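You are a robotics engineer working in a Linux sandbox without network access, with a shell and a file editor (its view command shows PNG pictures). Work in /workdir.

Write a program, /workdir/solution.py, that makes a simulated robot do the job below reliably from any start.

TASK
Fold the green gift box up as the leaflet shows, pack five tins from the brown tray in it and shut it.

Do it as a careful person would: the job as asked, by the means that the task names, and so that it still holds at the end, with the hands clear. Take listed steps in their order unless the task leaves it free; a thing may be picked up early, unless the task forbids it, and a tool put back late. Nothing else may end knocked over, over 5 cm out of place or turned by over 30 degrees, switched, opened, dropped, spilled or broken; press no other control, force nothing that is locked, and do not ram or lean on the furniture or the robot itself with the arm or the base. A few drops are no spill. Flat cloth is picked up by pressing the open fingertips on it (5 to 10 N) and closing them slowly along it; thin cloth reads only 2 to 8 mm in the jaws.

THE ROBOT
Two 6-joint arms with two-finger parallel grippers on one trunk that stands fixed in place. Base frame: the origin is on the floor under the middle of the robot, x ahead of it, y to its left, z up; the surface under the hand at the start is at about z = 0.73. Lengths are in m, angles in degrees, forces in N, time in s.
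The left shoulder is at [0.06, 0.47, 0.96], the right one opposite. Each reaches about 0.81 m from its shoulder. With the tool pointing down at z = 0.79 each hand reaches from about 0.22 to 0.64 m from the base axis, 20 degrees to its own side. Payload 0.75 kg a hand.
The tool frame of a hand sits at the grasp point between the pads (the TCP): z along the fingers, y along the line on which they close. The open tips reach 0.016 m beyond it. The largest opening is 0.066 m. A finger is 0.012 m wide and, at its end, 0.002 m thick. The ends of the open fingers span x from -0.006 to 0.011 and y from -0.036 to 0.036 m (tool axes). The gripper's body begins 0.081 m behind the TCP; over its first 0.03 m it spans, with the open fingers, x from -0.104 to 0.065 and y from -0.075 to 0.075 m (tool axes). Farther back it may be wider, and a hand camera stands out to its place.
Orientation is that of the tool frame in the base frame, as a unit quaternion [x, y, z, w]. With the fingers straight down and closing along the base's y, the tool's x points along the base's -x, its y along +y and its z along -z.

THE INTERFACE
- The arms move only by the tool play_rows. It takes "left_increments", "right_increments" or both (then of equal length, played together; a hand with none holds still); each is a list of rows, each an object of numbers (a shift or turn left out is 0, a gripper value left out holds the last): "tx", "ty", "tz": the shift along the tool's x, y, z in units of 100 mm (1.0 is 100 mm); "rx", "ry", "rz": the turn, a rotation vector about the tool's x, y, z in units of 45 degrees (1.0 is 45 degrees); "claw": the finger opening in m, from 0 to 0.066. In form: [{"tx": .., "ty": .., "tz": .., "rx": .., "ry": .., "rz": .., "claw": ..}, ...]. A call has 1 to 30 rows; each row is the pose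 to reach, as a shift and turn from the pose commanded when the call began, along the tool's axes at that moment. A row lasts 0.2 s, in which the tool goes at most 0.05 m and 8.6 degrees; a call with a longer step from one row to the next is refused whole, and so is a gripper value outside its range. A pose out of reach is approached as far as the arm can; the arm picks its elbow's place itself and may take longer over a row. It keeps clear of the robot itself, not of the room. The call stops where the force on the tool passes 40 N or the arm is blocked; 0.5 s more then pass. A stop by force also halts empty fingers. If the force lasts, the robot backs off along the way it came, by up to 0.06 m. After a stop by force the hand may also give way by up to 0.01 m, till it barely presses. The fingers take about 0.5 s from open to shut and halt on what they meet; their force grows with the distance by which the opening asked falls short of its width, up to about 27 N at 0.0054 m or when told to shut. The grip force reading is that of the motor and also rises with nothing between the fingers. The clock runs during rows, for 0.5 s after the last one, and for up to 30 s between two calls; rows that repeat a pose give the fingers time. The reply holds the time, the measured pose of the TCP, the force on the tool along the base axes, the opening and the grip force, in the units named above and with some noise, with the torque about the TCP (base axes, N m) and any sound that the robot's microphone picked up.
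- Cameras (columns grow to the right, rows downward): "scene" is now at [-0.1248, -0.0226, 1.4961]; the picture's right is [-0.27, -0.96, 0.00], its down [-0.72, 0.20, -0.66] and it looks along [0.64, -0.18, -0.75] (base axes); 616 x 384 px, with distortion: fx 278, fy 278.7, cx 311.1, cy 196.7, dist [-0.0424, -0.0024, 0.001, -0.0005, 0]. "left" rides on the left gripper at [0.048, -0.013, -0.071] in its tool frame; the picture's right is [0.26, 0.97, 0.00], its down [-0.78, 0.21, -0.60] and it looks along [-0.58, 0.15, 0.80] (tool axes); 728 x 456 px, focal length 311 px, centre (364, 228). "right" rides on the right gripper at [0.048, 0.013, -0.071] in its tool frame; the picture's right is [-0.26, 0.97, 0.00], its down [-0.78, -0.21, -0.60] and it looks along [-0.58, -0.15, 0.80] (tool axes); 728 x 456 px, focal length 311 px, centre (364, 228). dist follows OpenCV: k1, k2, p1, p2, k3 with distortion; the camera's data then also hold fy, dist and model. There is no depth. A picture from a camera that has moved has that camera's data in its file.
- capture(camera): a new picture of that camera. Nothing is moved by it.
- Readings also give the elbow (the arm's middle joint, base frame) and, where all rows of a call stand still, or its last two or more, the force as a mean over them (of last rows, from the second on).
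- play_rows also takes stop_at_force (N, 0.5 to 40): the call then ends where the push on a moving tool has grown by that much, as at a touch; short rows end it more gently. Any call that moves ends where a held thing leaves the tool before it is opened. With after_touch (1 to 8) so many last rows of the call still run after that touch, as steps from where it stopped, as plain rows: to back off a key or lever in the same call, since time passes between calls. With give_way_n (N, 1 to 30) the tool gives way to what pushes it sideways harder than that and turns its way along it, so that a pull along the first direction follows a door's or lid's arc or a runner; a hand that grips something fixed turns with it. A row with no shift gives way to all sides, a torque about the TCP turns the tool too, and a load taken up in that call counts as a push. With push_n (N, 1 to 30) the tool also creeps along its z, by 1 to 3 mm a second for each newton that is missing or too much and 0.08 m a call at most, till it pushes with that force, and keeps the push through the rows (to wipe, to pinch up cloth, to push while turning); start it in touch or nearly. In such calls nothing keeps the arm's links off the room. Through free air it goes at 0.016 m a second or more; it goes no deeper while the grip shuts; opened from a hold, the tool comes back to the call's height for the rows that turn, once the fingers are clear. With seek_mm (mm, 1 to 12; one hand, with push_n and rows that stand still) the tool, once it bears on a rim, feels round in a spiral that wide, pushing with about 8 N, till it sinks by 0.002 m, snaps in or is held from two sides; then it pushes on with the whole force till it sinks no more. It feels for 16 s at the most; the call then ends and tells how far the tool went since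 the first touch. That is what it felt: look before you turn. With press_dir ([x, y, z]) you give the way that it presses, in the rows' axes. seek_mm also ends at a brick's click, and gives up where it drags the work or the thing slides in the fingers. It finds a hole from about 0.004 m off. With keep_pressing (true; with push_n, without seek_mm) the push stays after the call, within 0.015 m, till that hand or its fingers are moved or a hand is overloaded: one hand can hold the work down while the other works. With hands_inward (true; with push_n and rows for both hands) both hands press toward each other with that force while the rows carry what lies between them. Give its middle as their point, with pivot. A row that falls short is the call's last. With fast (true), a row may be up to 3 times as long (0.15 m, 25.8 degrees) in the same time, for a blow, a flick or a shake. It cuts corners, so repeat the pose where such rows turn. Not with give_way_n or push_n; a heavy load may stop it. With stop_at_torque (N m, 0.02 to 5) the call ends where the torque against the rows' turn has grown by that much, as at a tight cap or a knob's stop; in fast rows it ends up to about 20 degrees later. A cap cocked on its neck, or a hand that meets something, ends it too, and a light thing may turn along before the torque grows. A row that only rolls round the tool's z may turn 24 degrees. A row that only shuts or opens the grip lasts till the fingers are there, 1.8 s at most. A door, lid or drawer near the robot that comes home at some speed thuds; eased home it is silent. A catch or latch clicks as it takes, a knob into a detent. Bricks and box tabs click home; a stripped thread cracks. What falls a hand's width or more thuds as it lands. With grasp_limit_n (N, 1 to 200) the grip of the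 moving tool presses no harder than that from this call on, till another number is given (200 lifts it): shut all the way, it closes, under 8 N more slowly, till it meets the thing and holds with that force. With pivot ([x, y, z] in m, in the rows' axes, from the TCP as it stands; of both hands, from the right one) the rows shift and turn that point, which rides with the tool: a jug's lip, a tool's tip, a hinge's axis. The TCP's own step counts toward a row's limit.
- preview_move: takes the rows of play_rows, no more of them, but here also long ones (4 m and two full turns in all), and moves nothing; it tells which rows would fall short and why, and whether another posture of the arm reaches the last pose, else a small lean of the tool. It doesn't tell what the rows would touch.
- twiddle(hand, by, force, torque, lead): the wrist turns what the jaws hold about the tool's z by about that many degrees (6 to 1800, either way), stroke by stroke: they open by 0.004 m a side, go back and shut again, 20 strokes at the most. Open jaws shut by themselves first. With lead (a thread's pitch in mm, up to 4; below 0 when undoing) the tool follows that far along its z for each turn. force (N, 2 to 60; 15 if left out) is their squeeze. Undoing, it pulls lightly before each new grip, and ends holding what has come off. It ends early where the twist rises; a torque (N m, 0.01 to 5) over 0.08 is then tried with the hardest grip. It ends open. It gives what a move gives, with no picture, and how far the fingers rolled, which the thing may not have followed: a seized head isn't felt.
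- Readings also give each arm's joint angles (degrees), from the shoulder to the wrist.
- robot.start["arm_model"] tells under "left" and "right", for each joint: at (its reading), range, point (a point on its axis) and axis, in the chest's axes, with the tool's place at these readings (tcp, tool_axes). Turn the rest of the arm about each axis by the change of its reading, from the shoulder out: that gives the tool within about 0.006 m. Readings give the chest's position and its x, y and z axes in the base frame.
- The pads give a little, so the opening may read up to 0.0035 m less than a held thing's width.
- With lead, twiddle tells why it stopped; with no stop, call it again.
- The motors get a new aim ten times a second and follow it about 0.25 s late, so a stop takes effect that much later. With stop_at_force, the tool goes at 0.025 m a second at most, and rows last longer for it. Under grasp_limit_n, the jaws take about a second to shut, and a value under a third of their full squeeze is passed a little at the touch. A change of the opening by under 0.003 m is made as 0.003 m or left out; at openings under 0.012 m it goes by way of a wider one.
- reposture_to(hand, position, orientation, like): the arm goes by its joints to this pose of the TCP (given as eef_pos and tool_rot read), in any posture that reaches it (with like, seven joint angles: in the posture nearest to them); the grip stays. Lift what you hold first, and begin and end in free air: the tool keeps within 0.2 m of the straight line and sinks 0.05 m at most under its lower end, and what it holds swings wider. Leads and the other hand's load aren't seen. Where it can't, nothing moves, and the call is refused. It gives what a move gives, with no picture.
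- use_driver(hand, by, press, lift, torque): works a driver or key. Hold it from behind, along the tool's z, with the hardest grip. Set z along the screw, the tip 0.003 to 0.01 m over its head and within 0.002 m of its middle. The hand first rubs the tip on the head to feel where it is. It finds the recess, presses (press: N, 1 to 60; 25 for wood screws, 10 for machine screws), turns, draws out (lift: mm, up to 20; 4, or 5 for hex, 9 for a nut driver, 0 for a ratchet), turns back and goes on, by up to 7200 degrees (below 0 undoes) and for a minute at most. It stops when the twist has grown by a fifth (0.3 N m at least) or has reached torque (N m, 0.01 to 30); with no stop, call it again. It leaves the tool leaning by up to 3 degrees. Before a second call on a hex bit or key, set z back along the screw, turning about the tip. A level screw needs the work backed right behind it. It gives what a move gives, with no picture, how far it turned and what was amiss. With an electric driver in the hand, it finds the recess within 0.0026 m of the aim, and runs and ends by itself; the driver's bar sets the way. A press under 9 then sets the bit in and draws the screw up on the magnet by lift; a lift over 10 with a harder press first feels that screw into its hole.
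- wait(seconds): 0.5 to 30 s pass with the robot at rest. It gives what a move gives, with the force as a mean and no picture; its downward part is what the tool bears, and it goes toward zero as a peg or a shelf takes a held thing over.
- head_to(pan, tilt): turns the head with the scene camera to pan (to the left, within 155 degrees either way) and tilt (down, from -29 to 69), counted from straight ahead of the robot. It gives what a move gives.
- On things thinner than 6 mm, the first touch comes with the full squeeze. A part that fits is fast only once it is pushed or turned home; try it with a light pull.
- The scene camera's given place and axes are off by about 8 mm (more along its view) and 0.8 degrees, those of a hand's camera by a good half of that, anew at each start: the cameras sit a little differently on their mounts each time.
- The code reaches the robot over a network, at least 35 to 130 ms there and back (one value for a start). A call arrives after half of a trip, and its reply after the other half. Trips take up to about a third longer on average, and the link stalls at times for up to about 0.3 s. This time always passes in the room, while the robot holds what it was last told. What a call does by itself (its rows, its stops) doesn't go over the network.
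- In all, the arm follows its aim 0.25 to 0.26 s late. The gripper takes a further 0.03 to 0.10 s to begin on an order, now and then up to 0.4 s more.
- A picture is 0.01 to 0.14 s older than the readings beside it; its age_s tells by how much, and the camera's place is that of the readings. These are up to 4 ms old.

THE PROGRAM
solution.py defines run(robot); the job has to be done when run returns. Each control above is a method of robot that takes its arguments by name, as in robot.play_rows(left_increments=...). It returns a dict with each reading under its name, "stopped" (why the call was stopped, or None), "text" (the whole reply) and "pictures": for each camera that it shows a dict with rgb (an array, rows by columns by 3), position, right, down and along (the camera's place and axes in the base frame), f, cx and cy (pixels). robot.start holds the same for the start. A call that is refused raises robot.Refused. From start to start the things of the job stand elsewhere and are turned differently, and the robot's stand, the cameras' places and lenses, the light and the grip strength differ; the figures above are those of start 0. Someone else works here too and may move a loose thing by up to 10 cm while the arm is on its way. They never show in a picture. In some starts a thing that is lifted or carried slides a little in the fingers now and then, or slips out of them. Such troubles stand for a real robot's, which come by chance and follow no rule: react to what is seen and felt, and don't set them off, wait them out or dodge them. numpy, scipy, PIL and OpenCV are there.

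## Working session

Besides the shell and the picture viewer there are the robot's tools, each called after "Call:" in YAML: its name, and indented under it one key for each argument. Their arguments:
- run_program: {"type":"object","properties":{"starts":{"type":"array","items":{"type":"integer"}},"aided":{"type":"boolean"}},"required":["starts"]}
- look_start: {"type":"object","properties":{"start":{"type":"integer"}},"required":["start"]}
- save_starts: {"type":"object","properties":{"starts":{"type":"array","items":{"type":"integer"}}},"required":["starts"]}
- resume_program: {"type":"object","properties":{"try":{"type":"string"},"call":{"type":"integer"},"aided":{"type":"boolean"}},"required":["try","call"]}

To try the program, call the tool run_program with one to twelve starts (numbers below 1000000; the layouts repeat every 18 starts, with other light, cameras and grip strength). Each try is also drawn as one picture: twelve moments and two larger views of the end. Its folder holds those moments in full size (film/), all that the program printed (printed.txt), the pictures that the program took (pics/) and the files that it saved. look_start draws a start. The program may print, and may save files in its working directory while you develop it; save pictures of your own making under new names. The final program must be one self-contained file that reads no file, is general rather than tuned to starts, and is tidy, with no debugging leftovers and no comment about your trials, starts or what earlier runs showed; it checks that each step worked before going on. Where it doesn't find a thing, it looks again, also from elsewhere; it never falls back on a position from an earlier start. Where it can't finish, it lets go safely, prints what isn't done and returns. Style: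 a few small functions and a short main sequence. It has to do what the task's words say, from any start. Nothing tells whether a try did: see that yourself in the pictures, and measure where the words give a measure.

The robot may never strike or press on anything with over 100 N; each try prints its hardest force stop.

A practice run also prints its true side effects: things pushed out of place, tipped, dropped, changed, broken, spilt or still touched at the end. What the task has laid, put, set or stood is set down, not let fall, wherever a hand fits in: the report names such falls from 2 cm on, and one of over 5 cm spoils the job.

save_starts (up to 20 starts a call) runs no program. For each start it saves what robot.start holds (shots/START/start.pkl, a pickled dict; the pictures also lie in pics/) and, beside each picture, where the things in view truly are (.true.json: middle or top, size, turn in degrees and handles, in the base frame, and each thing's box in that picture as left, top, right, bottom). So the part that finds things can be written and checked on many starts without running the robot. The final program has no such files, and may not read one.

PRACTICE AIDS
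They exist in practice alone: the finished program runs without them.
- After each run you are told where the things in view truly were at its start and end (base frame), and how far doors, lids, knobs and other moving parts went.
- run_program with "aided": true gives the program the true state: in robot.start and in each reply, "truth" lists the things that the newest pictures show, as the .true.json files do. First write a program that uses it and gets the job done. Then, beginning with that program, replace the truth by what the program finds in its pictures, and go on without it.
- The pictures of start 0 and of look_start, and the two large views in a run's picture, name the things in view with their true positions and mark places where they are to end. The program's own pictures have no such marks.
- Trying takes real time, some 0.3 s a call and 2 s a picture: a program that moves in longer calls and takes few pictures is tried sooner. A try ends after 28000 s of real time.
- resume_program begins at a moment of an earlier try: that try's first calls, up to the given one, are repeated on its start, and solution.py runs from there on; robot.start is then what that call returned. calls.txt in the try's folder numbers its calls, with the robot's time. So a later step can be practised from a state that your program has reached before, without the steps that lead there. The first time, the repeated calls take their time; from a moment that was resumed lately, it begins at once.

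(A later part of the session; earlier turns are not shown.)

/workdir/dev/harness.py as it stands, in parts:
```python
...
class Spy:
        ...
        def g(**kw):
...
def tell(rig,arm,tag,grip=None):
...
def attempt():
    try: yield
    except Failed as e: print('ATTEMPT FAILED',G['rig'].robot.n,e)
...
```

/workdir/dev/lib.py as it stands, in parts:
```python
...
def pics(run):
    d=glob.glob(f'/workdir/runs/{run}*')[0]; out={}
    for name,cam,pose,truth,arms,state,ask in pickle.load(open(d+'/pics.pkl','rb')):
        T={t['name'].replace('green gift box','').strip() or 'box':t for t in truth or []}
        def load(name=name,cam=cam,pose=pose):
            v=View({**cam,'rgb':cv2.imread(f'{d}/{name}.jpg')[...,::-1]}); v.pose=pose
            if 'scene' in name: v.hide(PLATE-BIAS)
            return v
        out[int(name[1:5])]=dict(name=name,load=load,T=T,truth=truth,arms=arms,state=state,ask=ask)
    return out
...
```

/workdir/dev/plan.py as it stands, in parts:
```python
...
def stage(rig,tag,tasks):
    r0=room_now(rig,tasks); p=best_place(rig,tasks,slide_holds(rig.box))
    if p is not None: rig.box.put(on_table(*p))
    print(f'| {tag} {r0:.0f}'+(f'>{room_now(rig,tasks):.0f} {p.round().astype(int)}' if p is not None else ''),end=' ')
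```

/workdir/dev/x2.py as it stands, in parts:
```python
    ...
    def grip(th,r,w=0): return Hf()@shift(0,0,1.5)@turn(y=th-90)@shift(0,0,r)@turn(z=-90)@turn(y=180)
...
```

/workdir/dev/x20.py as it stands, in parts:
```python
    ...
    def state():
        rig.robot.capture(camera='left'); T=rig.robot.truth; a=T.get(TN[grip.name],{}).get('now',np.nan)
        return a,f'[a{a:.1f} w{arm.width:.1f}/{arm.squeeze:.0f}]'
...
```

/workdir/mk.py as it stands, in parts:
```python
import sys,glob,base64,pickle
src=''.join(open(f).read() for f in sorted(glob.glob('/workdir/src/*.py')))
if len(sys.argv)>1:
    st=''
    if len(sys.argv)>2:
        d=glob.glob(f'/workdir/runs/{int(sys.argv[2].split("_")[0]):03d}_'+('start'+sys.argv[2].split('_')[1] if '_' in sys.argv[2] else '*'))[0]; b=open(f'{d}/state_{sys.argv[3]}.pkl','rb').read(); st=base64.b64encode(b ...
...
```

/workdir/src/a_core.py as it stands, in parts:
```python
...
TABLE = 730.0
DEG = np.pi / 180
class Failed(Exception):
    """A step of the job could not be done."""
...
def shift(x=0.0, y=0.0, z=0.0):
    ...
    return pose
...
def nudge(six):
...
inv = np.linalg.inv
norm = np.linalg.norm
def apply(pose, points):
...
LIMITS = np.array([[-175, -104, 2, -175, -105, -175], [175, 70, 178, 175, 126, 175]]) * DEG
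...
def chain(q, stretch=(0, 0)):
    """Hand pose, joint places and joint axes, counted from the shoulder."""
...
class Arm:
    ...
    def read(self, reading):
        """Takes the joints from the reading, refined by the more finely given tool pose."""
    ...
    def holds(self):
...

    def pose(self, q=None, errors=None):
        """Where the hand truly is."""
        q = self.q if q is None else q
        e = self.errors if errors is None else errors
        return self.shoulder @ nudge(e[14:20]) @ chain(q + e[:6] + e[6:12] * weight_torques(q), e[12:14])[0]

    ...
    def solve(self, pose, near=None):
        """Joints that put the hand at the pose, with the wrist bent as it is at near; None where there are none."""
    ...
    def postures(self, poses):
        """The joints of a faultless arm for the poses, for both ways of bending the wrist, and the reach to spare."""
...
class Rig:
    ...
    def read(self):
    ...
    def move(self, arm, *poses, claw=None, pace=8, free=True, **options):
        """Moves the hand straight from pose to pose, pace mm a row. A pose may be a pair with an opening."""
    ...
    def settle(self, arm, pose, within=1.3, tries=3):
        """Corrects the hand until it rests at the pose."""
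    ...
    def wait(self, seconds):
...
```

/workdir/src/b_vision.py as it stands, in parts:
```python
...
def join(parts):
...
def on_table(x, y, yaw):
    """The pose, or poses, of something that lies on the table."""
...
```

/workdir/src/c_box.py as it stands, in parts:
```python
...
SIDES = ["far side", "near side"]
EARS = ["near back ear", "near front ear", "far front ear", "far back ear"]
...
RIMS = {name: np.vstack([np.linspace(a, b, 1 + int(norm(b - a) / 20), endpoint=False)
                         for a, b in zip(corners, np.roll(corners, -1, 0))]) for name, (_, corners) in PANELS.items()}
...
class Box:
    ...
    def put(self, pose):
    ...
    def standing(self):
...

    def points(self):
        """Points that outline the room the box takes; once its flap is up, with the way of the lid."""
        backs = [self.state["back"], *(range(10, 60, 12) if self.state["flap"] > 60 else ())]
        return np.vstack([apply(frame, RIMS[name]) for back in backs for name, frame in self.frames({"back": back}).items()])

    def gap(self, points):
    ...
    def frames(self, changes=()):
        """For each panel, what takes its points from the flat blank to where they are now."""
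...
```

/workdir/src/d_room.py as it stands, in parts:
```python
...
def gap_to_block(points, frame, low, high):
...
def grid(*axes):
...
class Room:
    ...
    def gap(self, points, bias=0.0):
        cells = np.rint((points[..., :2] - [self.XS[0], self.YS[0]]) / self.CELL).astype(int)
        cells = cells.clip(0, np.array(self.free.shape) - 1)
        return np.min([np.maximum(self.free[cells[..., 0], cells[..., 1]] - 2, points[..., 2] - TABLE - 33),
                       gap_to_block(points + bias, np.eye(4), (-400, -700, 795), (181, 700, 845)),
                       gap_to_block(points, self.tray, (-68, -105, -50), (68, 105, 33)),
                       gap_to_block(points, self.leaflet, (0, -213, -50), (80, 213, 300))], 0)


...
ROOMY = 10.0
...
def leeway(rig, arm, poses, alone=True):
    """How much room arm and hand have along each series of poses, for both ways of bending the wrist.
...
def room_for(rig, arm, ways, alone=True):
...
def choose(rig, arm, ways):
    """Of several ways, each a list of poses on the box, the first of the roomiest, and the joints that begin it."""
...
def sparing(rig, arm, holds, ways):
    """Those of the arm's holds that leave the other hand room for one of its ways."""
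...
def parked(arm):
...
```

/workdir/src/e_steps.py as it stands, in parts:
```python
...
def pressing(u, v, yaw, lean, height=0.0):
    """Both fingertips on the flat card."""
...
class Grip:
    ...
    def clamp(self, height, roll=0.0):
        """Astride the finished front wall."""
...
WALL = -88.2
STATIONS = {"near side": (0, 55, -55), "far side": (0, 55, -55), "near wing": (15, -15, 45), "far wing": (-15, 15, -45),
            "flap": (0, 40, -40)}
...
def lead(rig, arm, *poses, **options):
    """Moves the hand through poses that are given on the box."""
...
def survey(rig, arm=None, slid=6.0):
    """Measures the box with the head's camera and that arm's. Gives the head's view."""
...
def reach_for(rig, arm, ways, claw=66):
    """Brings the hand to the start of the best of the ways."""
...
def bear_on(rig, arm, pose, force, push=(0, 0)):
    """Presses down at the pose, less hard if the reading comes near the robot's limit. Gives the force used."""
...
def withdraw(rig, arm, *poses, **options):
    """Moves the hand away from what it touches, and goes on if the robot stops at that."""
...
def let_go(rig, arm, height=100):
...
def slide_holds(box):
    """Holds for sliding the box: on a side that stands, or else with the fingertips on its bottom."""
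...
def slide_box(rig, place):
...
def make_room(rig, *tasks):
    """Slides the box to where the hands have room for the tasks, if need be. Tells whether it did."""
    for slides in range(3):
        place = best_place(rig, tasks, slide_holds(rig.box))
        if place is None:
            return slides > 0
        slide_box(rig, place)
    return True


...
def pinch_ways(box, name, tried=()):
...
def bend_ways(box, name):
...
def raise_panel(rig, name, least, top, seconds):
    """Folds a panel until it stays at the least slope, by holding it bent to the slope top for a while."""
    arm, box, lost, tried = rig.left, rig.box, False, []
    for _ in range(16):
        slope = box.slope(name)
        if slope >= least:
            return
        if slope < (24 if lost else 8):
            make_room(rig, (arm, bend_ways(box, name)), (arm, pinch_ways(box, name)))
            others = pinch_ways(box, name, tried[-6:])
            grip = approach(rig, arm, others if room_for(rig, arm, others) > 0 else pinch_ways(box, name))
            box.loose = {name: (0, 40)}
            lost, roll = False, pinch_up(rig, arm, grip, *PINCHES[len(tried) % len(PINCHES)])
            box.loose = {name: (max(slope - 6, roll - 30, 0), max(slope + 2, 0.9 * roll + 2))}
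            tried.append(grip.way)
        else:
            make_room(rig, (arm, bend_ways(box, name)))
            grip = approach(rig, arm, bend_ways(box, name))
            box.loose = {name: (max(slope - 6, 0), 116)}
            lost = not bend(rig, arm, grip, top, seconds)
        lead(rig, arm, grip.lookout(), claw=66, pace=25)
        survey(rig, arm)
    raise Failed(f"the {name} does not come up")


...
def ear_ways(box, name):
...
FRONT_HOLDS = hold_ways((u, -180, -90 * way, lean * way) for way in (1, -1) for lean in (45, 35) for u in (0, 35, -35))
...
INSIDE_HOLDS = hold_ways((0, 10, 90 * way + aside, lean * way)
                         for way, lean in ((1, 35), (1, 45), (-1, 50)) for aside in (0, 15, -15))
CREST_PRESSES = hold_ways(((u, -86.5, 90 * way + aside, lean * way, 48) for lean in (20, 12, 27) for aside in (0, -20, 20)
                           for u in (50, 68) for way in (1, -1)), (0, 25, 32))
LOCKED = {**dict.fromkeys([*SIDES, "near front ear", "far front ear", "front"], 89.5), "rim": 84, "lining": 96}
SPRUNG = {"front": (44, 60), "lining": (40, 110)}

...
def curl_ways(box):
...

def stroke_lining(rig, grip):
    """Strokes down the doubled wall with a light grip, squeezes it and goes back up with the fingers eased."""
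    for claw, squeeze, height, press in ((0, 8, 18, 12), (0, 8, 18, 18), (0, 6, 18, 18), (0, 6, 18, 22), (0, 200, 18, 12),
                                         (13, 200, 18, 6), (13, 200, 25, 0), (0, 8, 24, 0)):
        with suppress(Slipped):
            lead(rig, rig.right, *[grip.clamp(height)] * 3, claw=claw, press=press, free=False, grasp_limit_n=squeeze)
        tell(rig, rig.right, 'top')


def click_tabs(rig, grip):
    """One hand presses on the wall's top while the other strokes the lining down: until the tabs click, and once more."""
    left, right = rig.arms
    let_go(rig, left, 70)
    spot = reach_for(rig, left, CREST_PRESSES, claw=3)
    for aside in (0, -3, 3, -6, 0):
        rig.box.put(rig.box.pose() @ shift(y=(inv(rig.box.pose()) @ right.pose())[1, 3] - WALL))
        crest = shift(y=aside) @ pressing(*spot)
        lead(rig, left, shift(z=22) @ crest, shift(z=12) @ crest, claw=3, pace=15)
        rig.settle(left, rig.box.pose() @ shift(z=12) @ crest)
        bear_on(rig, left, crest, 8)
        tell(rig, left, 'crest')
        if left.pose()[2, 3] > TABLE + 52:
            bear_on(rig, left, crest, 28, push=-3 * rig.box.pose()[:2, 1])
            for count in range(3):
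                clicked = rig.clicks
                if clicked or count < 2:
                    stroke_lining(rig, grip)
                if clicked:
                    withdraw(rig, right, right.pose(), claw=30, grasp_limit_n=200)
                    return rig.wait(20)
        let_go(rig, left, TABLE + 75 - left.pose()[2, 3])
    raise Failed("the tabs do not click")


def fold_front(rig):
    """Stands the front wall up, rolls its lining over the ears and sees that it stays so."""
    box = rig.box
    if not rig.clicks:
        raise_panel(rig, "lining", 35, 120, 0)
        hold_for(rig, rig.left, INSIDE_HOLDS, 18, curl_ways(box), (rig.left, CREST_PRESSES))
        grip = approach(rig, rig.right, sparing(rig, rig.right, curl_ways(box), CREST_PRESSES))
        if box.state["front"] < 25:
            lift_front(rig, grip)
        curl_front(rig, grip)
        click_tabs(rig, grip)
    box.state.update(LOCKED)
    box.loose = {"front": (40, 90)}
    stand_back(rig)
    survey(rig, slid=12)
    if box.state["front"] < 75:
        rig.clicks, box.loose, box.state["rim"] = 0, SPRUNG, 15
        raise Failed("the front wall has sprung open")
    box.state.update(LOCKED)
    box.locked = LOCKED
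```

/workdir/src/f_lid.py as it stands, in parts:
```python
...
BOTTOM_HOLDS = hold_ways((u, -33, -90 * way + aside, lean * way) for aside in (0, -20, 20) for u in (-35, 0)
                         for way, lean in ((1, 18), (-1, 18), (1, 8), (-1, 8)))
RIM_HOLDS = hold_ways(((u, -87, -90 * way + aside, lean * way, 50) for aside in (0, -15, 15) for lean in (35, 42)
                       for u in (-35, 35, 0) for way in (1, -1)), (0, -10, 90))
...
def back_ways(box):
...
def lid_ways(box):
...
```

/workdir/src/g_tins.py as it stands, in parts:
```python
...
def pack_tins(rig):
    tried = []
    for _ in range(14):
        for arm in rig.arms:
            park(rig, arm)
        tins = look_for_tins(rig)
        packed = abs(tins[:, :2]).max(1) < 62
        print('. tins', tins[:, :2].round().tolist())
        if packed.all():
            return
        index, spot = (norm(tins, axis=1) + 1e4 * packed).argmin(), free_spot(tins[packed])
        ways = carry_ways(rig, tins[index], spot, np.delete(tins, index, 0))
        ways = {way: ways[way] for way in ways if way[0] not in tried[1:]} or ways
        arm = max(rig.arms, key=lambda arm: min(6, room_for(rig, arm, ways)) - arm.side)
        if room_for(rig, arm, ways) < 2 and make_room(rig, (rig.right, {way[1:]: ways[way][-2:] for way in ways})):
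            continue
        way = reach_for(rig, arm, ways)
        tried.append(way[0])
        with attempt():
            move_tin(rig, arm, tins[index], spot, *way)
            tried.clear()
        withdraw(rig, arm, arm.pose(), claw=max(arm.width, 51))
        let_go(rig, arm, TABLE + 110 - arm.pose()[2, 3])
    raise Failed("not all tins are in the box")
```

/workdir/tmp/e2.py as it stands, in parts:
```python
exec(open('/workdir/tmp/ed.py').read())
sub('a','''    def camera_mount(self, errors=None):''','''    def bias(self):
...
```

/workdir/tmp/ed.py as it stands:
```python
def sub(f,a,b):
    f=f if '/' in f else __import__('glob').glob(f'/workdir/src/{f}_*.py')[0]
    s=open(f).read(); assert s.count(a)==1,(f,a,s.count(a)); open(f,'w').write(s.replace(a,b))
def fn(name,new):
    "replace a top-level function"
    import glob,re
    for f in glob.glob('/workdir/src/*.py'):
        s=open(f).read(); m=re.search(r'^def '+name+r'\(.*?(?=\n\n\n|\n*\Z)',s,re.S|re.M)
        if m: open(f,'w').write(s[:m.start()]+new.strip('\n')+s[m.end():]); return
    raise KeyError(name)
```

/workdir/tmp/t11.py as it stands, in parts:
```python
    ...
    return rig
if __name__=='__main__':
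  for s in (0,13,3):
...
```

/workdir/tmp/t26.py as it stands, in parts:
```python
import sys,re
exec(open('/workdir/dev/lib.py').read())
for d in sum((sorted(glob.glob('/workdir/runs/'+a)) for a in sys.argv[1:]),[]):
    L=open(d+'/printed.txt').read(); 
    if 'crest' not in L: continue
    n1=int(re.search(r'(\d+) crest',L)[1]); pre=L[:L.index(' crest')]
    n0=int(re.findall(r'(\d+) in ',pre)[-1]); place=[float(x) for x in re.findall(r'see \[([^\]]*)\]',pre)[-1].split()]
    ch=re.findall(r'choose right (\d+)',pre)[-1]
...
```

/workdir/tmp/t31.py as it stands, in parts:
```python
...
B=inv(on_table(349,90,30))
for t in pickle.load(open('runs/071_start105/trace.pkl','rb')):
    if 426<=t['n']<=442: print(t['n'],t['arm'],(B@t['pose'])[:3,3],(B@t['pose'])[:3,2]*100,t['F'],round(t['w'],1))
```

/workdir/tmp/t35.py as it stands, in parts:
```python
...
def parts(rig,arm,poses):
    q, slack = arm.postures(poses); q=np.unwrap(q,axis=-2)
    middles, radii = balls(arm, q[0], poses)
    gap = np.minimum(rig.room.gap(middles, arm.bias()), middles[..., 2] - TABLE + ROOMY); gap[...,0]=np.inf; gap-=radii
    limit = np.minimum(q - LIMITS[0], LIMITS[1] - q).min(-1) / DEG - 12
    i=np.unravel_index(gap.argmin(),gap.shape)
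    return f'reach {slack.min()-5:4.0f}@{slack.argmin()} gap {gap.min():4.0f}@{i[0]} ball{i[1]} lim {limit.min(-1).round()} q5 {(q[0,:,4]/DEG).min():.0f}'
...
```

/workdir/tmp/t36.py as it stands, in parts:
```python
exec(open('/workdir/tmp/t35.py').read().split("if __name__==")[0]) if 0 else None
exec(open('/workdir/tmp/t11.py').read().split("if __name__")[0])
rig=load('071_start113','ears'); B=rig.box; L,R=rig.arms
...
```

```bash
cd /workdir && cat > tmp/t37.py <<'E'
import sys,re
exec(open('/workdir/dev/lib.py').read())
for d in sum((sorted(glob.glob('/workdir/runs/'+a)) for a in sys.argv[1:]),[]):
    L=open(d+'/printed.txt').read(); 
    if 'crest' not in L: continue
    n1=int(re.search(r'(\d+) crest',L)[1]); pre=L[:L.index(' crest')]
    try: place=[float(x) for x in re.findall(r'see \[([^\]]*)\]',pre)[-1].split()]
    except Exception: continue
    B=inv(on_table(*place)); T=[t for t in pickle.load(open(d+'/trace.pkl','rb')) if t['n']<n1 and t['arm']=='right']
    P=B@T[-1]['pose']
    print(d.split('/')[-1],place,'lean',round(np.degrees(np.arcsin(-P[0,2]))),'x',round(P[0,0]),'u',round(P[0,3]),'OK' if 'MARK front' in L else '--',end=' | ')
E
python3 tmp/t37.py '06*' '07*'
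```

```text
060_start1 [316.0, 161.0, 27.0] lean -21 x -1 u -37 OK | 060_start12 [386.0, 117.0, 37.0] lean -23 x -1 u -37 OK | 060_start14 [340.0, 117.0, 35.0] lean -23 x -1 u -37 OK | 060_start17 [338.0, 120.0, 34.0] lean -22 x -1 u -40 OK | 060_start3 [341.0, 81.0, 24.0] lean -13 x -1 u -47 OK | 060_start5 [314.0, 182.0, 30.0] lean -23 x -1 u -36 OK | 060_start9 [316.0, 184.0, 22.0] lean -22 x -1 u -40 OK | 068_start0 [319.0, 126.0, 20.0] lean -12 x -1 u -50 OK | 068_start1 [316.0, 161.0, 30.0] lean -22 x -1 u -39 OK | 068_start10 [382.0, 88.0, 32.0] lean -23 x -1 u -38 OK | 068_start11 [316.0, 155.0, 29.0] lean -22 x -1 u -37 OK | 068_start13 [351.0, 70.0, 24.0] lean -12 x -1 u -52 OK | 068_start14 [340.0, 119.0, 35.0] lean -22 x -1 u -39 OK | 068_start2 [338.0, 117.0, 34.0] lean -22 x -1 u -36 OK | 068_start4 [334.0, 163.0, 32.0] lean -21 x -1 u -40 OK | 068_start5 [316.0, 182.0, 26.0] lean -23 x -1 u -35 OK | 068_start6 [362.0, 64.0, 25.0] lean -13 x -1 u -49 OK | 068_start7 [316.0, 199.0, 22.0] lean -23 x -1 u -34 OK | 068_start8 [352.0, 71.0, 24.0] lean -13 x -1 u -49 OK | 071_start102 [393.0, 100.0, 37.0] lean -23 x -1 u -36 OK | 071_start104 [333.0, 100.0, 22.0] lean -13 x -1 u -47 OK | 071_start105 [349.0, 90.0, 30.0] lean -13 x -1 u -48 -- | 071_start107 [326.0, 109.0, 27.0] lean -12 x -1 u -54 OK | 071_start110 [338.0, 118.0, 34.0] lean -22 x -1 u -36 OK | 071_start111 [342.0, 84.0, 25.0] lean -12 x -1 u -49 OK | 071_start114 [338.0, 81.0, 24.0] lean -12 x -1 u -49 OK | 071_start115 [315.0, 184.0, 24.0] lean -22 x -1 u -37 OK | 071_start116 [357.0, 63.0, 24.0] lean -12 x -1 u -49 OK | 071_start117 [317.0, 183.0, 27.0] lean -22 x -1 u -41 OK | 
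```

```bash
cd /workdir && cat > tmp/e1.py <<'E'
exec(open('/workdir/tmp/ed.py').read())
sub('d',"(-400, -700, 795), (181, 700, 845)","(-400, -700, 768), (181, 700, 845)")
sub('d',"""    q, slack = arm.postures(poses)
    q = np.unwrap""","""    q, slack = arm.postures(arm.shoulder @ inv(arm.stand()) @ poses)
    q = np.unwrap""")
sub('d',"limit = np.minimum(q - LIMITS[0], LIMITS[1] - q).min(-1) / DEG - 12","limit = (np.minimum(q - LIMITS[0], LIMITS[1] - q) * [1, 2.5, 2.5, 1, 1, 1]).min(-1) / DEG - 12")
sub('a','''    def pose(self, q=None, errors=None):
        """Where the hand truly is."""
        q = self.q if q is None else q
        e = self.errors if errors is None else errors
        return self.shoulder @ nudge(e[14:20]) @ chain(''','''    def stand(self, errors=None):
        return self.shoulder @ nudge((self.errors if errors is None else errors)[14:20])

    def pose(self, q=None, errors=None):
        """Where the hand truly is."""
        q = self.q if q is None else q
        e = self.errors if errors is None else errors
        return self.stand(e) @ chain(''')
sub('c','''    def points(self):
        """Points that outline the room the box takes; once its flap is up, with the way of the lid."""
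        backs = [self.state["back"], *(range(10, 60, 12) if self.state["flap"] > 60 else ())]
        return np.vstack([apply(frame, RIMS[name]) for back in backs for name, frame in self.frames({"back": back}).items()])
''','''    def points(self, rising=None):
        """Points that outline the room the box takes while a panel rises. After the flap, that is the back wall."""
        rising = "back" if self.state["flap"] > 60 else rising
        folds = [{}, *({rising: angle} for angle in range(10, 60, 12) if rising)]
        return np.vstack([apply(frame, RIMS[name]) for fold in folds for name, frame in self.frames(fold).items()])
''')
fn('best_place','''
def best_place(rig, tasks, holds, rising):
    """The nearest place for the box at which each task, an arm and its ways, has room; None if it has already.

    A hand has to be able to slide the box there by one of the holds.
    """
    here, bias = rig.box.place(), rig.left.bias()
    outline = np.unique(apply(inv(rig.box.pose()), rig.box.points(rising)).round(), axis=0)

    def rooms_at(places, arm, ways):
        return leeway(rig, arm, on_table(*places.T)[:, None, None] @ np.array(list(ways.values())))[0]

    def room_at(places):
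        return np.min([rooms_at(places, *task).max((0, 2)) for task in tasks], 0)

    def room_to(places):
        return np.max([np.minimum(rooms_at(here[None], arm, holds), rooms_at(places, arm, holds))
                       for arm in rig.arms], (0, 1, 3))

    def clear_at(places):
        return rig.room.gap(apply(on_table(*places.T), outline), bias).min(1)

    room = min(room_at(here[None])[0], clear_at(here[None])[0] + 2, here[0] - 290)
    if room > 0.4 * ROOMY:
        return None
    step = np.array([17, 37.5, 10 * bool(rig.box.standing())])
    places = [395, 200, 0 if rig.box.standing() else here[2]] + grid(range(-4, 5), range(-4, 5), range(-3, 4)) * step
    for size in step / [[2], [4], [8], [16]]:
        places = np.unique(places, axis=0)
        clear = np.minimum(clear_at(places), clear_at((places + here) / 2) + 8) - 6
        places, clear = places[clear >= min(0, clear.max())], clear[clear >= min(0, clear.max())]
        rooms = np.min([room_at(places), 3 * room_to(places) + 12, clear + 3], 0)
        order = np.argsort(norm((places - here) * [1, 1, 3], axis=1) / 40 - rooms.clip(None, 1.8 * ROOMY))
        best = places[order[0]] if rooms[order[0]] > room + 3 else None
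        places = (places[order[:8], None] + grid(*[(-1, 0, 1)] * 3) * size).reshape(-1, 3)
    return best
''')
fn('make_room','''
def make_room(rig, *tasks, rising=None):
    """Slides the box to where the hands have room for the tasks, if need be. Tells whether it did."""
    for slides in range(3):
        place = best_place(rig, tasks, slide_holds(rig.box), rising)
        if place is None:
            return slides > 0
        slide_box(rig, place)
    return True
''')
sub('e',"make_room(rig, (arm, bend_ways(box, name)), (arm, pinch_ways(box, name)))","make_room(rig, (arm, bend_ways(box, name)), (arm, pinch_ways(box, name)), rising=name)")
sub('e',"make_room(rig, (arm, bend_ways(box, name)))","make_room(rig, (arm, bend_ways(box, name)), rising=name)")
E
python3 tmp/e1.py; grep -n "points()\|best_place\|make_room" src/*.py; cat src/g_tins.py
cat > tmp/t3.py <<'E'
exec(open('/workdir/tmp/t11.py').read().split("if __name__")[0])
import sys,time
def room_now(rig,tasks): return min(leeway(rig,a,rig.box.pose()@np.array(list(w.values())))[0].max() for a,w in tasks)
def stage(rig,tag,tasks,rising=None):
    r0=room_now(rig,tasks); p=best_place(rig,tasks,slide_holds(rig.box),rising)
    if p is not None: rig.box.put(on_table(*p))
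    print(f'| {tag} {r0:.0f}'+(f'>{room_now(rig,tasks):.0f} {",".join(str(int(x)) for x in p)}' if p is not None else ''),end=' ')
for s in sys.argv[1:]:
    rig=load(s,'ready')
    t=time.time(); print(s,end=' '); B=rig.box; L,R=rig.arms
    def panel(n,to): stage(rig,n[0]+n.split()[-1][0],[(L,bend_ways(B,n)),(L,pinch_ways(B,n))],n); B.state[n]=to
    for n in sorted(SIDES,key=lambda n:-room_for(rig,L,bend_ways(B,n))): panel(n,82)
    for n in EARS: stage(rig,'e',[(R,FRONT_HOLDS),(L,ear_ways(B,n))]); B.state[n]=80
    panel('lining',38)
    stage(rig,'curl',[(L,INSIDE_HOLDS),(R,curl_ways(B)),(L,CREST_PRESSES)])
    try:
        L.q=L.solve(parked(L)); R.q=R.solve(parked(R)); g,q=choose(rig,R,sparing(rig,R,curl_ways(B),CREST_PRESSES)); R.q=R.solve(B.pose()@g.clamp(17),q); R.width=9
        print(g.way,'sh',round(R.q[1]/DEG),'crest',round(room_for(rig,L,CREST_PRESSES,False)),end=' ')
    except Exception as e: print('!!',e,end=' ')
    R.q=R.solve(parked(R))
    B.state.update(front=90,rim=90,lining=90)
    for n in ('far wing','near wing','flap'): panel(n,92)
    stage(rig,'back',[(R,BOTTOM_HOLDS),(L,back_ways(B))])
    B.state['back']=40
    stage(rig,'lid',[(R,RIM_HOLDS),(L,lid_ways(B))])
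    print(round(time.time()-t),'s',flush=True)
E
(python3 tmp/t3.py 071_start{113,106,105} > tmp/o1.txt 2>&1 & python3 tmp/t3.py 071_start{117,115,102} > tmp/o2.txt 2>&1; wait; cat tmp/o1.txt tmp/o2.txt)
```

```text
src/d_room.py:143:def best_place(rig, tasks, holds, rising):
src/e_steps.py:177:    make_room(rig, (arm, holds), (rig.other(arm), ways), *tasks)
src/e_steps.py:267:def make_room(rig, *tasks, rising=None):
src/e_steps.py:270:        place = best_place(rig, tasks, slide_holds(rig.box), rising)
src/e_steps.py:369:            make_room(rig, (arm, bend_ways(box, name)), (arm, pinch_ways(box, name)), rising=name)
src/e_steps.py:377:            make_room(rig, (arm, bend_ways(box, name)), rising=name)
src/g_tins.py:157:        if room_for(rig, arm, ways) < 2 and make_room(rig, (rig.right, {way[1:]: ways[way][-2:] for way in ways})):


# ---------------------------------------------------------------- the tins

TIN_RADIUS, TIN_HEIGHT = 21.0, 25.0
SPOTS = np.array([(31, 44, CARD), (-31, 44, CARD), (0, 2, CARD), (31, -40, CARD), (-31, -40, CARD)])
CIRCLE = np.array([(np.cos(angle), np.sin(angle), 0) for angle in np.arange(0, 360, 15) * DEG])
OPEN_FINGERS = np.array([(x, side * (27 + 0.44 * up), -up) for side in (1, -1) for up in (0, 7, 14, 28, 42)
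                         for x in (-5 - 0.36 * up, 0, 5 + 0.2 * up)])


def in_box(rig, points):
    return abs(apply(inv(rig.box.pose()), points)[..., :2]).max(-1) < 80


def tin_colour(view):
    """Red; from close by also dark red in the shade, and the pale violet in which a lid mirrors the light."""
    r, g, b = view.rgb.transpose(2, 0, 1)
    shaded, mirroring = (r - 3 * g - 8) / 8, np.minimum((r - 85) / 20, np.minimum(b - g + 5, r - g + 9) / 5)
    return view.red if view.pose[2, 3] > TABLE + 400 else np.max([view.red, shaded, mirroring], 0).clip(0, 1)


def find_tins(rig, view, middle, span, step):
    """The middles of the feet of the standing tins that the view shows around a place, the clearest first."""
    colour = tin_colour(view)
    feet = grid(*[np.arange(each - reach, each + reach + 1, step) for each, reach in zip(middle, span)], [TABLE])
    on_tray = (abs(apply(inv(rig.room.tray), feet)[:, :2]) < (70, 108)).all(1)
    feet[:, 2] += np.where(in_box(rig, feet), CARD, 6 * on_tray)

    def redness(radius, height):
        points = feet[:, None] + radius * CIRCLE + np.multiply.outer(height, (0, 0, 1))
        return np.nan_to_num(view.sample(colour, view.project(points))).mean(1)

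    pixel = norm(view.pose[:3, 3] - feet.mean(0)) / view.focal[0]
    inner, outer = TIN_RADIUS - 0.8 * pixel - 0.7, TIN_RADIUS + 2 * pixel + 0.7
    outline = TIN_HEIGHT * ((feet - view.pose[:3, 3]) @ CIRCLE.T > 0)
    scores = (redness(inner, TIN_HEIGHT) + redness(inner, outline.clip(8))) / 2 - 0.7 * redness(outer, outline)
    scores += 0.25 * (feet[:, 2] > TABLE)
    tins = []
    while scores.max() > 0.5:
        far = norm(feet - feet[scores.argmax()], axis=1)
        tins.append(np.average(feet, 0, (scores - scores.max() + 0.1).clip(0) * (far < 12)))
        scores[far < 36] = 0
    return np.reshape(tins, (-1, 3))


def look_for_tins(rig):
    """All five tins, on the box. The head turns if they do not all show."""
    for aside in (0, -20, 20):
        turn_head(rig, aside)
        tins = find_tins(rig, survey(rig), (420, 0), (240, 520), 4)
        if len(tins) >= 5:
            return apply(inv(rig.box.pose()), tins[:5])
    raise Failed("not all five tins are to be seen")


def astride(foot, yaw, lean, height=0.0):
    return shift(*foot) @ shift(z=19 + height) @ turn(z=yaw) @ turn(y=180 + lean) @ shift(z=7)


def tin_yaws(rig, foot, lean, others):
    """The yaws at which the open hand fits around a tin, between the other tins and the walls, with the room there."""
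    yaws = np.arange(0, 360, 15)
    poses = np.array([astride(foot, yaw, lean) for yaw in yaws])
    points, radii = apply(poses, np.vstack([OPEN_FINGERS, BALLS[1:, :3]])), np.r_[0 * OPEN_FINGERS[:, 0], BALLS[1:, 3] * 1.4 - 8]
    beside = norm(points[..., None, :2] - others[:, :2], axis=-1).min(-1) - TIN_RADIUS
    gaps = np.minimum(np.maximum(beside, points[..., 2] - foot[2] - TIN_HEIGHT), rig.box.gap(apply(rig.box.pose(), points)))
    return dict(zip(yaws.tolist(), (gaps - radii).min(1)))


def carry_ways(rig, tin, spot, others):
    """Ways to take a tin and set it down, with the hand leaning alike throughout."""
    rooms = {}
    for lean in (0, -15, 15, -27, 27, -36, -44):
        takes, puts = (tin_yaws(rig, foot, lean, others) for foot in (tin, spot))
        rooms.update({(first, last, lean): min(takes[first], puts[last])
                      for first, last in product(list(takes)[::2], puts) if np.cos((last - first) * DEG) > 0})
    ways, enough = {}, min(4, np.percentile(list(rooms.values()), 90))
    for first, last, lean in (way for way in rooms if rooms[way] >= enough):
        taken, up, over = astride(tin, first, lean), astride(tin, first, lean, 60), astride(spot, last, lean, 63)
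        ways[first, last, lean] = [taken @ shift(z=-75), taken, up, blend(up, over, 0.5), over, astride(spot, last, lean)]
    return ways


def free_spot(packed):
    """The next of the planned places, or else the one farthest from the tins in the box."""
    spots = np.vstack([SPOTS, grid(*[np.linspace(-44, 44, 12)] * 2, [CARD])])
    gaps = norm(spots[:, None, :2] - packed[:, :2], axis=-1).min(1, initial=99)
    return spots[np.where((gaps > 47) & (np.arange(len(spots)) < len(SPOTS)), 999, gaps).argmax()]


def sight_tin(rig, arm, tin):
    """Makes sure with the hand's camera that the tin is still there, and refines its place."""
    seen = apply(inv(rig.box.pose()), find_tins(rig, rig.look(arm), apply(rig.box.pose(), tin)[:2], (24, 24), 1.5))
    print('.   tin', tin, seen[:1] - tin)
    if not len(seen) or norm(seen[0] - tin) > 17:
        raise Failed("the tin is no longer there")
    return (seen[0] + tin) / 2


def take_tin(rig, arm, tin, yaw, lean):
    """Grips the tin, unless a finger comes to stand on something."""
    tin = sight_tin(rig, arm, tin)
    above, around = (rig.box.pose() @ astride(tin, yaw, lean, height) for height in (24, 0))
    rig.move(arm, above, claw=62, pace=18)
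    rig.settle(arm, above, within=3)
    sight_tin(rig, arm, tin)
    rig.move(arm, around, free=False)
    rig.settle(arm, around, within=2.5)
    if arm.pose()[2, 3] > around[2, 3] + 9:
        raise Failed("the fingers do not get down beside the tin")
    rig.move(arm, around, claw=0, free=False)
    tell(rig, arm, 'tin')
    if abs(arm.width - 2 * TIN_RADIUS + 1.5) > 2.5:
        raise Failed("the tin is not between the fingers")


def put_tin(rig, arm, spot, yaw, lean):
    """Carries the tin over the box, makes sure of the box's place and sets the tin down."""
    lead(rig, arm, astride(spot, yaw, lean, 63), pace=22, free=False)
    survey(rig)
    lead(rig, arm, astride(spot, yaw, lean, 63), astride(spot, yaw, lean, 32), pace=15, free=False)
    rig.settle(arm, rig.box.pose() @ astride(spot, yaw, lean, 32), within=3)
    lead(rig, arm, astride(spot, yaw, lean, 4), free=False)
    lead(rig, arm, *[astride(spot, yaw, lean)] * 2, press=3)
    tell(rig, arm, 'put')


def move_tin(rig, arm, tin, spot, first, last, lean):
    """Takes a tin to its spot in the box; one that cannot be set down there goes back to where it stood."""
    take_tin(rig, arm, tin, first, lean)
    taken = arm.pose(arm.goal)
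    try:
        rig.move(arm, shift(z=60) @ taken, pace=15, free=False)
        put_tin(rig, arm, spot, last, lean)
    except Failed:
        if arm.width > 20 and arm.squeeze > 3:
            rise = shift(z=taken[2, 3] + 63 - arm.pose()[2, 3])
            withdraw(rig, arm, rise @ arm.pose(), shift(z=63) @ taken, shift(z=10) @ taken, taken)
        raise


def pack_tins(rig):
    tried = []
    for _ in range(14):
        for arm in rig.arms:
            park(rig, arm)
        tins = look_for_tins(rig)
        packed = abs(tins[:, :2]).max(1) < 62
        print('. tins', tins[:, :2].round().tolist())
        if packed.all():
            return
        index, spot = (norm(tins, axis=1) + 1e4 * packed).argmin(), free_spot(tins[packed])
        ways = carry_ways(rig, tins[index], spot, np.delete(tins, index, 0))
        ways = {way: ways[way] for way in ways if way[0] not in tried[1:]} or ways
        arm = max(rig.arms, key=lambda arm: min(6, room_for(rig, arm, ways)) - arm.side)
        if room_for(rig, arm, ways) < 2 and make_room(rig, (rig.right, {way[1:]: ways[way][-2:] for way in ways})):
            continue
        way = reach_for(rig, arm, ways)
        tried.append(way[0])
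        with attempt():
            move_tin(rig, arm, tins[index], spot, *way)
            tried.clear()
        withdraw(rig, arm, arm.pose(), claw=max(arm.width, 51))
        let_go(rig, arm, TABLE + 110 - arm.pose()[2, 3])
    raise Failed("not all tins are in the box")
071_start113 | fs 26 | ns 20 | e -59>15 414,303,-12 | e 15 | e 15 | e 15 | ll 33 | curl -155>-15 312,242,33 !! the right hand has no room | fw -33>18 339,321,-17 | nw 21 | ff 22 | back -147>15 320,134,-33 | lid 11 10 s
071_start106 | fs -6>19 320,143,2 | ns -34>12 354,340,21 | e -31>12 392,171,5 | e 13 | e -29>18 341,209,7 | e 21 | ll -1>18 346,214,-6 | curl -37>18 341,162,22 (-12, -90, 52) sh 57 crest 11 | fw 3>18 371,120,17 | nw -36>17 395,106,-1 | ff 22 | back 17 | lid 35 12 s
071_start105 | fs 6 | ns -1>18 420,176,8 | e 12 | e 28 | e -39>18 373,209,15 | e 26 | ll -0>18 358,218,-5 | curl -48>18 352,153,22 (-12, -90, 52) sh 57 crest 11 | fw 6 | nw -39>18 439,125,10 | ff 22 | back -16>18 422,82,-3 | lid 34 15 s
071_start117 | fs 24 | ns -33>19 401,303,-11 | e 14 | e 14 | e -4>18 344,307,0 | e 18 | ll 26 | curl -121>-2 312,209,18 (-22, -90, 40) sh 66 crest 21 | fw -9>18 312,303,-22 | nw 18 | ff 22 | back -125>19 312,139,1 | lid 34 9 s
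071_start115 | ns 15 | fs 7 | e 7 | e 7 | e 1>18 354,312,0 | e 18 | ll 26 | curl -120>4 312,214,23 (-22, -90, 40) sh 61 crest 21 | fw -22>18 397,162,26 | nw -37>18 448,153,13 | ff 22 | back -31>18 341,134,7 | lid 35 12 s
071_start102 | fs 9 | ns -14>18 412,228,2 | e 8 | e 15 | e -15>19 373,246,2 | e 19 | ll 18 | curl -72>18 367,157,31 (-22, -90, 40) sh 57 crest 21 | fw 16 | nw -38>18 437,134,13 | ff 22 | back -26>18 397,92,-3 | lid 34 11 s
```

```bash
cd /workdir && cat > tmp/e1.py <<'E'
exec(open('/workdir/tmp/ed.py').read())
sub('d',"gap_to_block(points, self.tray, (-68, -105, -50), (68, 105, 33)),","gap_to_block(points, self.tray, (-50, -87, -50), (50, 87, 15)) - 18,")
sub('e','raise_panel(rig, "lining", 35, 120, 0)','raise_panel(rig, "lining", 45, 120, 0)')
sub('e','''SPRUNG = {"front": (44, 60), "lining": (40, 110)}''','''SPRUNG = {"front": (44, 60), "rim": (8, 32), "lining": (40, 100)}''')
sub('e','''        rig.clicks, box.loose, box.state["rim"] = 0, SPRUNG, 15''','''        rig.clicks, box.loose = 0, SPRUNG''')
fn('stroke_lining','''
def stroke_lining(rig, foot):
    """Strokes down the doubled wall with a light grip, squeezes it and goes back up with the fingers eased."""
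    for claw, squeeze, height, press in ((0, 8, 18, 12), (0, 8, 18, 18), (0, 6, 18, 18), (0, 6, 18, 22), (0, 200, 18, 12),
                                         (13, 200, 18, 6), (13, 200, 25, 0), (0, 8, 24, 0)):
        with suppress(Slipped):
            rig.move(rig.right, *[shift(z=height) @ foot] * 3, claw=claw, press=press, free=False, grasp_limit_n=squeeze)
        tell(rig, rig.right, 'top')
''')
fn('click_tabs','''
def click_tabs(rig, grip):
    """One hand presses on the wall's top while the other strokes the lining down: until the tabs click, and once more."""
    (left, right), box = rig.arms, rig.box
    rig.move(right, right.pose(), press=2, free=False)
    let_go(rig, left, 70)
    spot = reach_for(rig, left, CREST_PRESSES, claw=3)
    for aside in (0, -3, 3, -6, 0):
        box.state, box.loose = {**box.state, **LOCKED, "rim": 62, "lining": 118}, {}
        with attempt():
            survey(rig, left, 10)
        box.loose = SPRUNG
        crest, foot = shift(y=aside) @ pressing(*spot), box.pose() @ grip.clamp(0)
        foot[:2, 3] = right.pose()[:2, 3]
        lead(rig, left, shift(z=22) @ crest, shift(z=12) @ crest, claw=3, pace=15)
        rig.settle(left, box.pose() @ shift(z=12) @ crest)
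        bear_on(rig, left, crest, 8)
        tell(rig, left, 'crest')
        if left.pose()[2, 3] > TABLE + 52:
            bear_on(rig, left, crest, 28, push=-3 * box.pose()[:2, 1])
            for count in range(3):
                clicked = rig.clicks
                if clicked or count < 2:
                    stroke_lining(rig, foot)
                if clicked:
                    withdraw(rig, right, right.pose(), claw=30, grasp_limit_n=200)
                    return rig.wait(20)
        let_go(rig, left, TABLE + 75 - left.pose()[2, 3])
    raise Failed("the tabs do not click")
''')
E
python3 tmp/e1.py; sed -i "s/panel('lining',38)/panel('lining',54)/" tmp/t3.py
(python3 tmp/t3.py 071_start{113,104,107} 068_start{5,1,13} > tmp/o1.txt 2>&1 & python3 tmp/t3.py 071_start{117,115,110} 068_start{7,4,11} > tmp/o2.txt 2>&1; wait; cat tmp/o1.txt tmp/o2.txt)
```

```text
071_start113 | fs 26 | ns 20 | e -59>15 418,289,-13 | e 15 | e 15 | e 15 | ll 28 | curl -145>9 314,204,28 (-22, -90, 40) sh 61 crest 18 | fw -23>18 435,204,38 | nw -8>17 467,270,0 | ff 24 | back -141>14 322,134,-36 | lid 13 11 s
071_start104 | fs 36 | ns -18>19 371,223,26 | e -10>14 409,148,3 | e 20 | e -57>18 348,190,11 | e 28 | ll -0>18 312,251,7 | curl -40>18 322,171,23 (-12, -90, 52) sh 56 crest 11 | fw -12>18 382,139,21 | nw -36>18 418,101,3 | ff 24 | back 12 | lid 36 12 s
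071_start107 | ns 19 | fs 9 | e -67>16 448,270,-11 | e 16 | e -20>18 392,279,-2 | e 18 | ll 22 | curl -115>18 348,153,22 (-12, -90, 52) sh 58 crest 11 | fw 10 | nw -37>18 433,129,11 | ff 22 | back -19>18 424,78,-2 | lid 36 11 s
068_start5 | fs 26 | ns 20 | e -57>15 424,279,-15 | e 15 | e 15 | e 15 | ll 33 | curl -149>8 320,195,26 (-22, -90, 40) sh 62 crest 19 | fw -22>18 352,265,-25 | nw 19 | ff 24 | back -108>14 316,143,5 | lid 30 7 s
068_start1 | fs 10 | ns 11 | e 11 | e -2>18 395,279,-6 | e 18 | e 18 | ll 24 | curl -115>18 344,162,22 (-12, -90, 52) sh 58 crest 11 | fw 2>18 384,139,22 | nw -36>18 435,129,10 | ff 22 | back -15>18 422,87,-3 | lid 35 10 s
068_start13 | ns 3>13 446,176,-19 | fs -25>18 380,204,-7 | e 5 | e 9 | e 8 | e 14 | ll 13 | curl -50>18 380,134,18 (-12, -90, 52) sh 58 crest 11 | fw 16 | nw -36>18 435,115,10 | ff 22 | back -10>18 392,96,-1 | lid 35 11 s
071_start117 | fs 24 | ns -33>19 401,303,-11 | e 14 | e 14 | e -4>18 350,303,0 | e 18 | ll 27 | curl -118>10 312,200,28 (-22, -90, 40) sh 62 crest 20 | fw -15>16 348,139,20 | nw -36>17 367,157,-18 | ff 24 | back -16>18 320,134,-3 | lid 29 11 s
071_start115 | ns 15 | fs 7 | e 8 | e 8 | e 1>18 380,303,-2 | e 18 | ll 26 | curl -121>11 314,190,20 (-12, -90, 52) sh 59 crest 11 | fw -15>18 397,162,26 | nw -37>18 448,153,13 | ff 22 | back -31>18 341,134,7 | lid 35 11 s
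071_start110 | fs 30 | ns -33>19 369,270,18 | e -3>18 426,129,3 | e 29 | e -90>18 337,185,15 | e 30 | ll -6>18 341,218,-3 | curl -38>18 341,162,23 (-12, -90, 52) sh 58 crest 11 | fw 12 | nw -37>18 418,120,8 | ff 22 | back 3>18 414,92,-2 | lid 35 13 s
068_start7 | ns 15 | fs 7 | e 8 | e 8 | e 2>18 382,284,-5 | e 18 | ll 23 | curl -128>10 312,185,27 (-22, -90, 40) sh 60 crest 20 | fw -15>18 386,148,27 | nw -37>18 441,143,17 | ff 22 | back -46>18 333,120,7 | lid 35 9 s
068_start4 | ns 24 | fs 2>18 371,275,22 | e -25>14 358,321,-15 | e 0>18 378,289,-3 | e 18 | e 18 | ll 24 | curl -123>18 320,162,23 (-12, -90, 52) sh 58 crest 11 | fw -8>18 375,139,23 | nw -34>18 431,139,12 | ff 22 | back -27>18 371,106,-1 | lid 34 12 s
068_start11 | fs 16 | ns 3>18 414,303,3 | e 4>17 460,270,-11 | e 17 | e -31>18 392,289,-2 | e 18 | ll 22 | curl -115>18 348,162,22 (-12, -90, 52) sh 57 crest 11 | fw 7 | nw -37>18 433,134,10 | ff 22 | back -14>18 426,87,-2 | lid 36 13 s
```

```bash
cd /workdir && python3 mk.py all
```

```text
(no output)
```

Call:
run_program:
  starts: [126,127,130,131,133,135,136,137,139,141,142,143]
  aided: true

```text
start 126: the program ran to its end; ended at 1462 s after 797 calls; force stops 0; side effects: none; picture: runs/072_start126/film.png
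truly, at the start (base frame, m): green gift box middle [0.358, 0.21, 0.731], turned -11.0 degrees; tin middle [0.418, -0.11, 0.749], turned 71.0 degrees; green gift box inside top [0.358, 0.212, 0.733], turned -11.0 degrees; tin middle [0.46, -0.168, 0.749], turned 46.0 degrees; tin middle [0.346, -0.117, 0.749], turned 121.0 degrees; tin middle [0.388, -0.175, 0.749], turned 96.0 degrees; tin middle [0.316, -0.182, 0.749], turned 146.0 degrees; green gift box front wall middle [0.335, 0.095, 0.731], turned to -0.0 degrees (shut 90.0, open 0.0); green gift box wall top middle [0.329, 0.068, 0.731], turned to -0.0 degrees (shut 90.0, open 0.0); green gift box inner wall middle [0.324, 0.04, 0.731], turned to 0.0 degrees (shut 90.0, open 0.0); green gift box left front ear middle [0.226, 0.117, 0.731], turned to -0.0 degrees (shut 90.0, open 0.0); green gift box right front ear middle [0.444, 0.073, 0.731], turned to -0.0 degrees (shut 90.0, open 0.0); brown tray middle [0.385, -0.144, 0.737], turned 96.0 degrees; green gift box left side middle [0.249, 0.232, 0.731], turned to 0.0 degrees (shut 90.0, open 0.0); green gift box right side middle [0.468, 0.188, 0.731], turned to 0.0 degrees (shut 90.0, open 0.0); gift box leaflet middle [0.621, 0.148, 0.863], turned -93.0 degrees
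truly, at the end (base frame, m): yellow t-shirt middle [0.533, 0.785, 0.741], its own corners (two of the hem, then the upper outer ends) [[0.643, 0.813, 0.743], [0.642, 0.737, 0.738], [0.563, 0.719, 0.739], [0.562, 0.848, 0.741]], the middle of its top edge [0.645, 0.79, 0.739], 28% lying open
truly, parts that move: green gift box front wall turns from 90 (shut) to 0 (open) degrees: -0 at the start, -0.8 to 91 on the way, 89.4 at the end; green gift box wall top turns from 90 (shut) to 0 (open) degrees: -0 at the start, -1.2 to 92.9 on the way, 91.1 at the end; green gift box inner wall turns from 90 (shut) to 0 (open) degrees: 0 at the start, 0 to 123 on the way, 88.1 at the end; green gift box left front ear turns from 90 (shut) to 0 (open) degrees: -0 at the start, -0.1 to 139.3 on the way, 89.6 at the end; green gift box right front ear turns from 90 (shut) to 0 (open) degrees: -0 at the start, -1.6 to 139.4 on the way, 89.6 at the end; green gift box left side turns from 90 (shut) to 0 (open) degrees: 0 at the start, 0 to 134.1 on the way, 89.6 at the end; green gift box right side turns from 90 (shut) to 0 (open) degrees: 0 at the start, 0 to 135.5 on the way, 89.6 at the end; green gift box lid flap turns from 90 (shut) to 0 (open) degrees: 0 at the start, 0 to 135.9 on the way, 85.2 at the end
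                                                                                                                                                                                                                                                                                                                                                                                                                                                                                                                                                                                                                                                                                                                                                                                                                                                                                                                                                                                                                                                                                                                                                                                                                                                                                                                                                                                                                                                                                                                                                                                                                                                                                                                                                                                                                                                                                                                                                                                                                                                                                                                                                                                                                                                                                                                                                                                                                                                                                                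                                                                                                  .

start 127: the program ran to its end; ended at 1345 s after 708 calls; force stops 1, the hardest at 40 N; side effects: none; picture: runs/072_start127/film.png
truly, at the start (base frame, m): green gift box middle [0.382, 0.29, 0.731], turned -17.0 degrees; tin middle [0.446, -0.112, 0.749], turned -122.0 degrees; green gift box inside top [0.383, 0.292, 0.733], turned -17.0 degrees; tin middle [0.383, -0.146, 0.749], turned -147.0 degrees; tin middle [0.508, -0.149, 0.749], turned -72.0 degrees; tin middle [0.385, -0.074, 0.749], turned -172.0 degrees; tin middle [0.444, -0.183, 0.749], turned -97.0 degrees; brown tray middle [0.43, -0.138, 0.737], turned -122.0 degrees; green gift box front wall middle [0.348, 0.179, 0.731], turned to -0.0 degrees (shut 90.0, open 0.0); green gift box wall top middle [0.34, 0.151, 0.731], turned to -0.0 degrees (shut 90.0, open 0.0); green gift box inner wall middle [0.332, 0.125, 0.731], turned to 0.0 degrees (shut 90.0, open 0.0); green gift box right front ear middle [0.455, 0.146, 0.731], turned to -0.0 degrees (shut 90.0, open 0.0); green gift box left front ear middle [0.241, 0.21, 0.731], turned to -0.0 degrees (shut 90.0, open 0.0); green gift box right side middle [0.489, 0.258, 0.731], turned to 0.0 degrees (shut 90.0, open 0.0); green gift box left side middle [0.275, 0.323, 0.731], turned to 0.0 degrees (shut 90.0, open 0.0); green gift box back wall middle [0.416, 0.402, 0.731], turned to -0.0 degrees (shut 90.0, open 0.0)
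truly, at the end (base frame, m): green gift box middle [0.43, 0.088, 0.731], turned -3.0 degrees
truly, parts that move: green gift box front wall turns from 90 (shut) to 0 (open) degrees: -0 at the start, -1.7 to 91.5 on the way, 89.4 at the end; green gift box wall top turns from 90 (shut) to 0 (open) degrees: -0 at the start, -1.5 to 94.2 on the way, 91.9 at the end; green gift box inner wall turns from 90 (shut) to 0 (open) degrees: 0 at the start, 0 to 122 on the way, 87.3 at the end; green gift box right front ear turns from 90 (shut) to 0 (open) degrees: -0 at the start, -0.6 to 139.5 on the way, 89.6 at the end; green gift box left front ear turns from 90 (shut) to 0 (open) degrees: -0 at the start, -2.5 to 139.6 on the way, 89.6 at the end; green gift box right side turns from 90 (shut) to 0 (open) degrees: 0 at the start, 0 to 134.7 on the way, 89.6 at the end; green gift box left side turns from 90 (shut) to 0 (open) degrees: 0 at the start, 0 to 136.3 on the way, 89.6 at the end; green gift box back wall turns from 90 (shut) to 0 (open) degrees: -0 at the start, -2 to 87.6 on the way, 87.6 at the end
                                                                                                                                                                                                                                                                                                                                                                                                                                                                                                                                                                                                                                                                                                                                                                                                                                                                                                                                                                                                                                                                                                                                                                                                                                                                                                                    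                                                                                                                                                                                                                                                                                                                                                                                                                                                                                                                                                                                                                                                                                                                                                                                                                                                                                                                                                                                                                                                                                                                                                                                                                                                                              .

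start 130: the program ran to its end; ended at 1537 s after 825 calls; force stops 0; side effects: none; picture: runs/072_start130/film.png
truly, at the start (base frame, m): green gift box middle [0.402, 0.28, 0.731], turned 21.0 degrees; tin middle [0.353, -0.18, 0.749], turned -165.0 degrees; green gift box inside top [0.401, 0.282, 0.733], turned 21.0 degrees; tin middle [0.366, -0.109, 0.749], turned 145.0 degrees; tin middle [0.433, -0.084, 0.749], turned 120.0 degrees; tin middle [0.421, -0.155, 0.749], turned 170.0 degrees; tin middle [0.408, -0.226, 0.749], turned -140.0 degrees; green gift box left front ear middle [0.341, 0.13, 0.731], turned to -0.0 degrees (shut 90.0, open 0.0); green gift box front wall middle [0.444, 0.171, 0.731], turned to -0.0 degrees (shut 90.0, open 0.0); green gift box left side middle [0.298, 0.239, 0.731], turned to 0.0 degrees (shut 90.0, open 0.0); green gift box wall top middle [0.455, 0.145, 0.731], turned to -0.0 degrees (shut 90.0, open 0.0); green gift box inner wall middle [0.465, 0.119, 0.731], turned to 0.0 degrees (shut 90.0, open 0.0); brown tray middle [0.39, -0.15, 0.737], turned 170.0 degrees; green gift box right front ear middle [0.548, 0.211, 0.731], turned to -0.0 degrees (shut 90.0, open 0.0); green gift box left back ear middle [0.256, 0.348, 0.731], turned to 0.0 degrees (shut 90.0, open 0.0); green gift box right side middle [0.506, 0.321, 0.731], turned to 0.0 degrees (shut 90.0, open 0.0)
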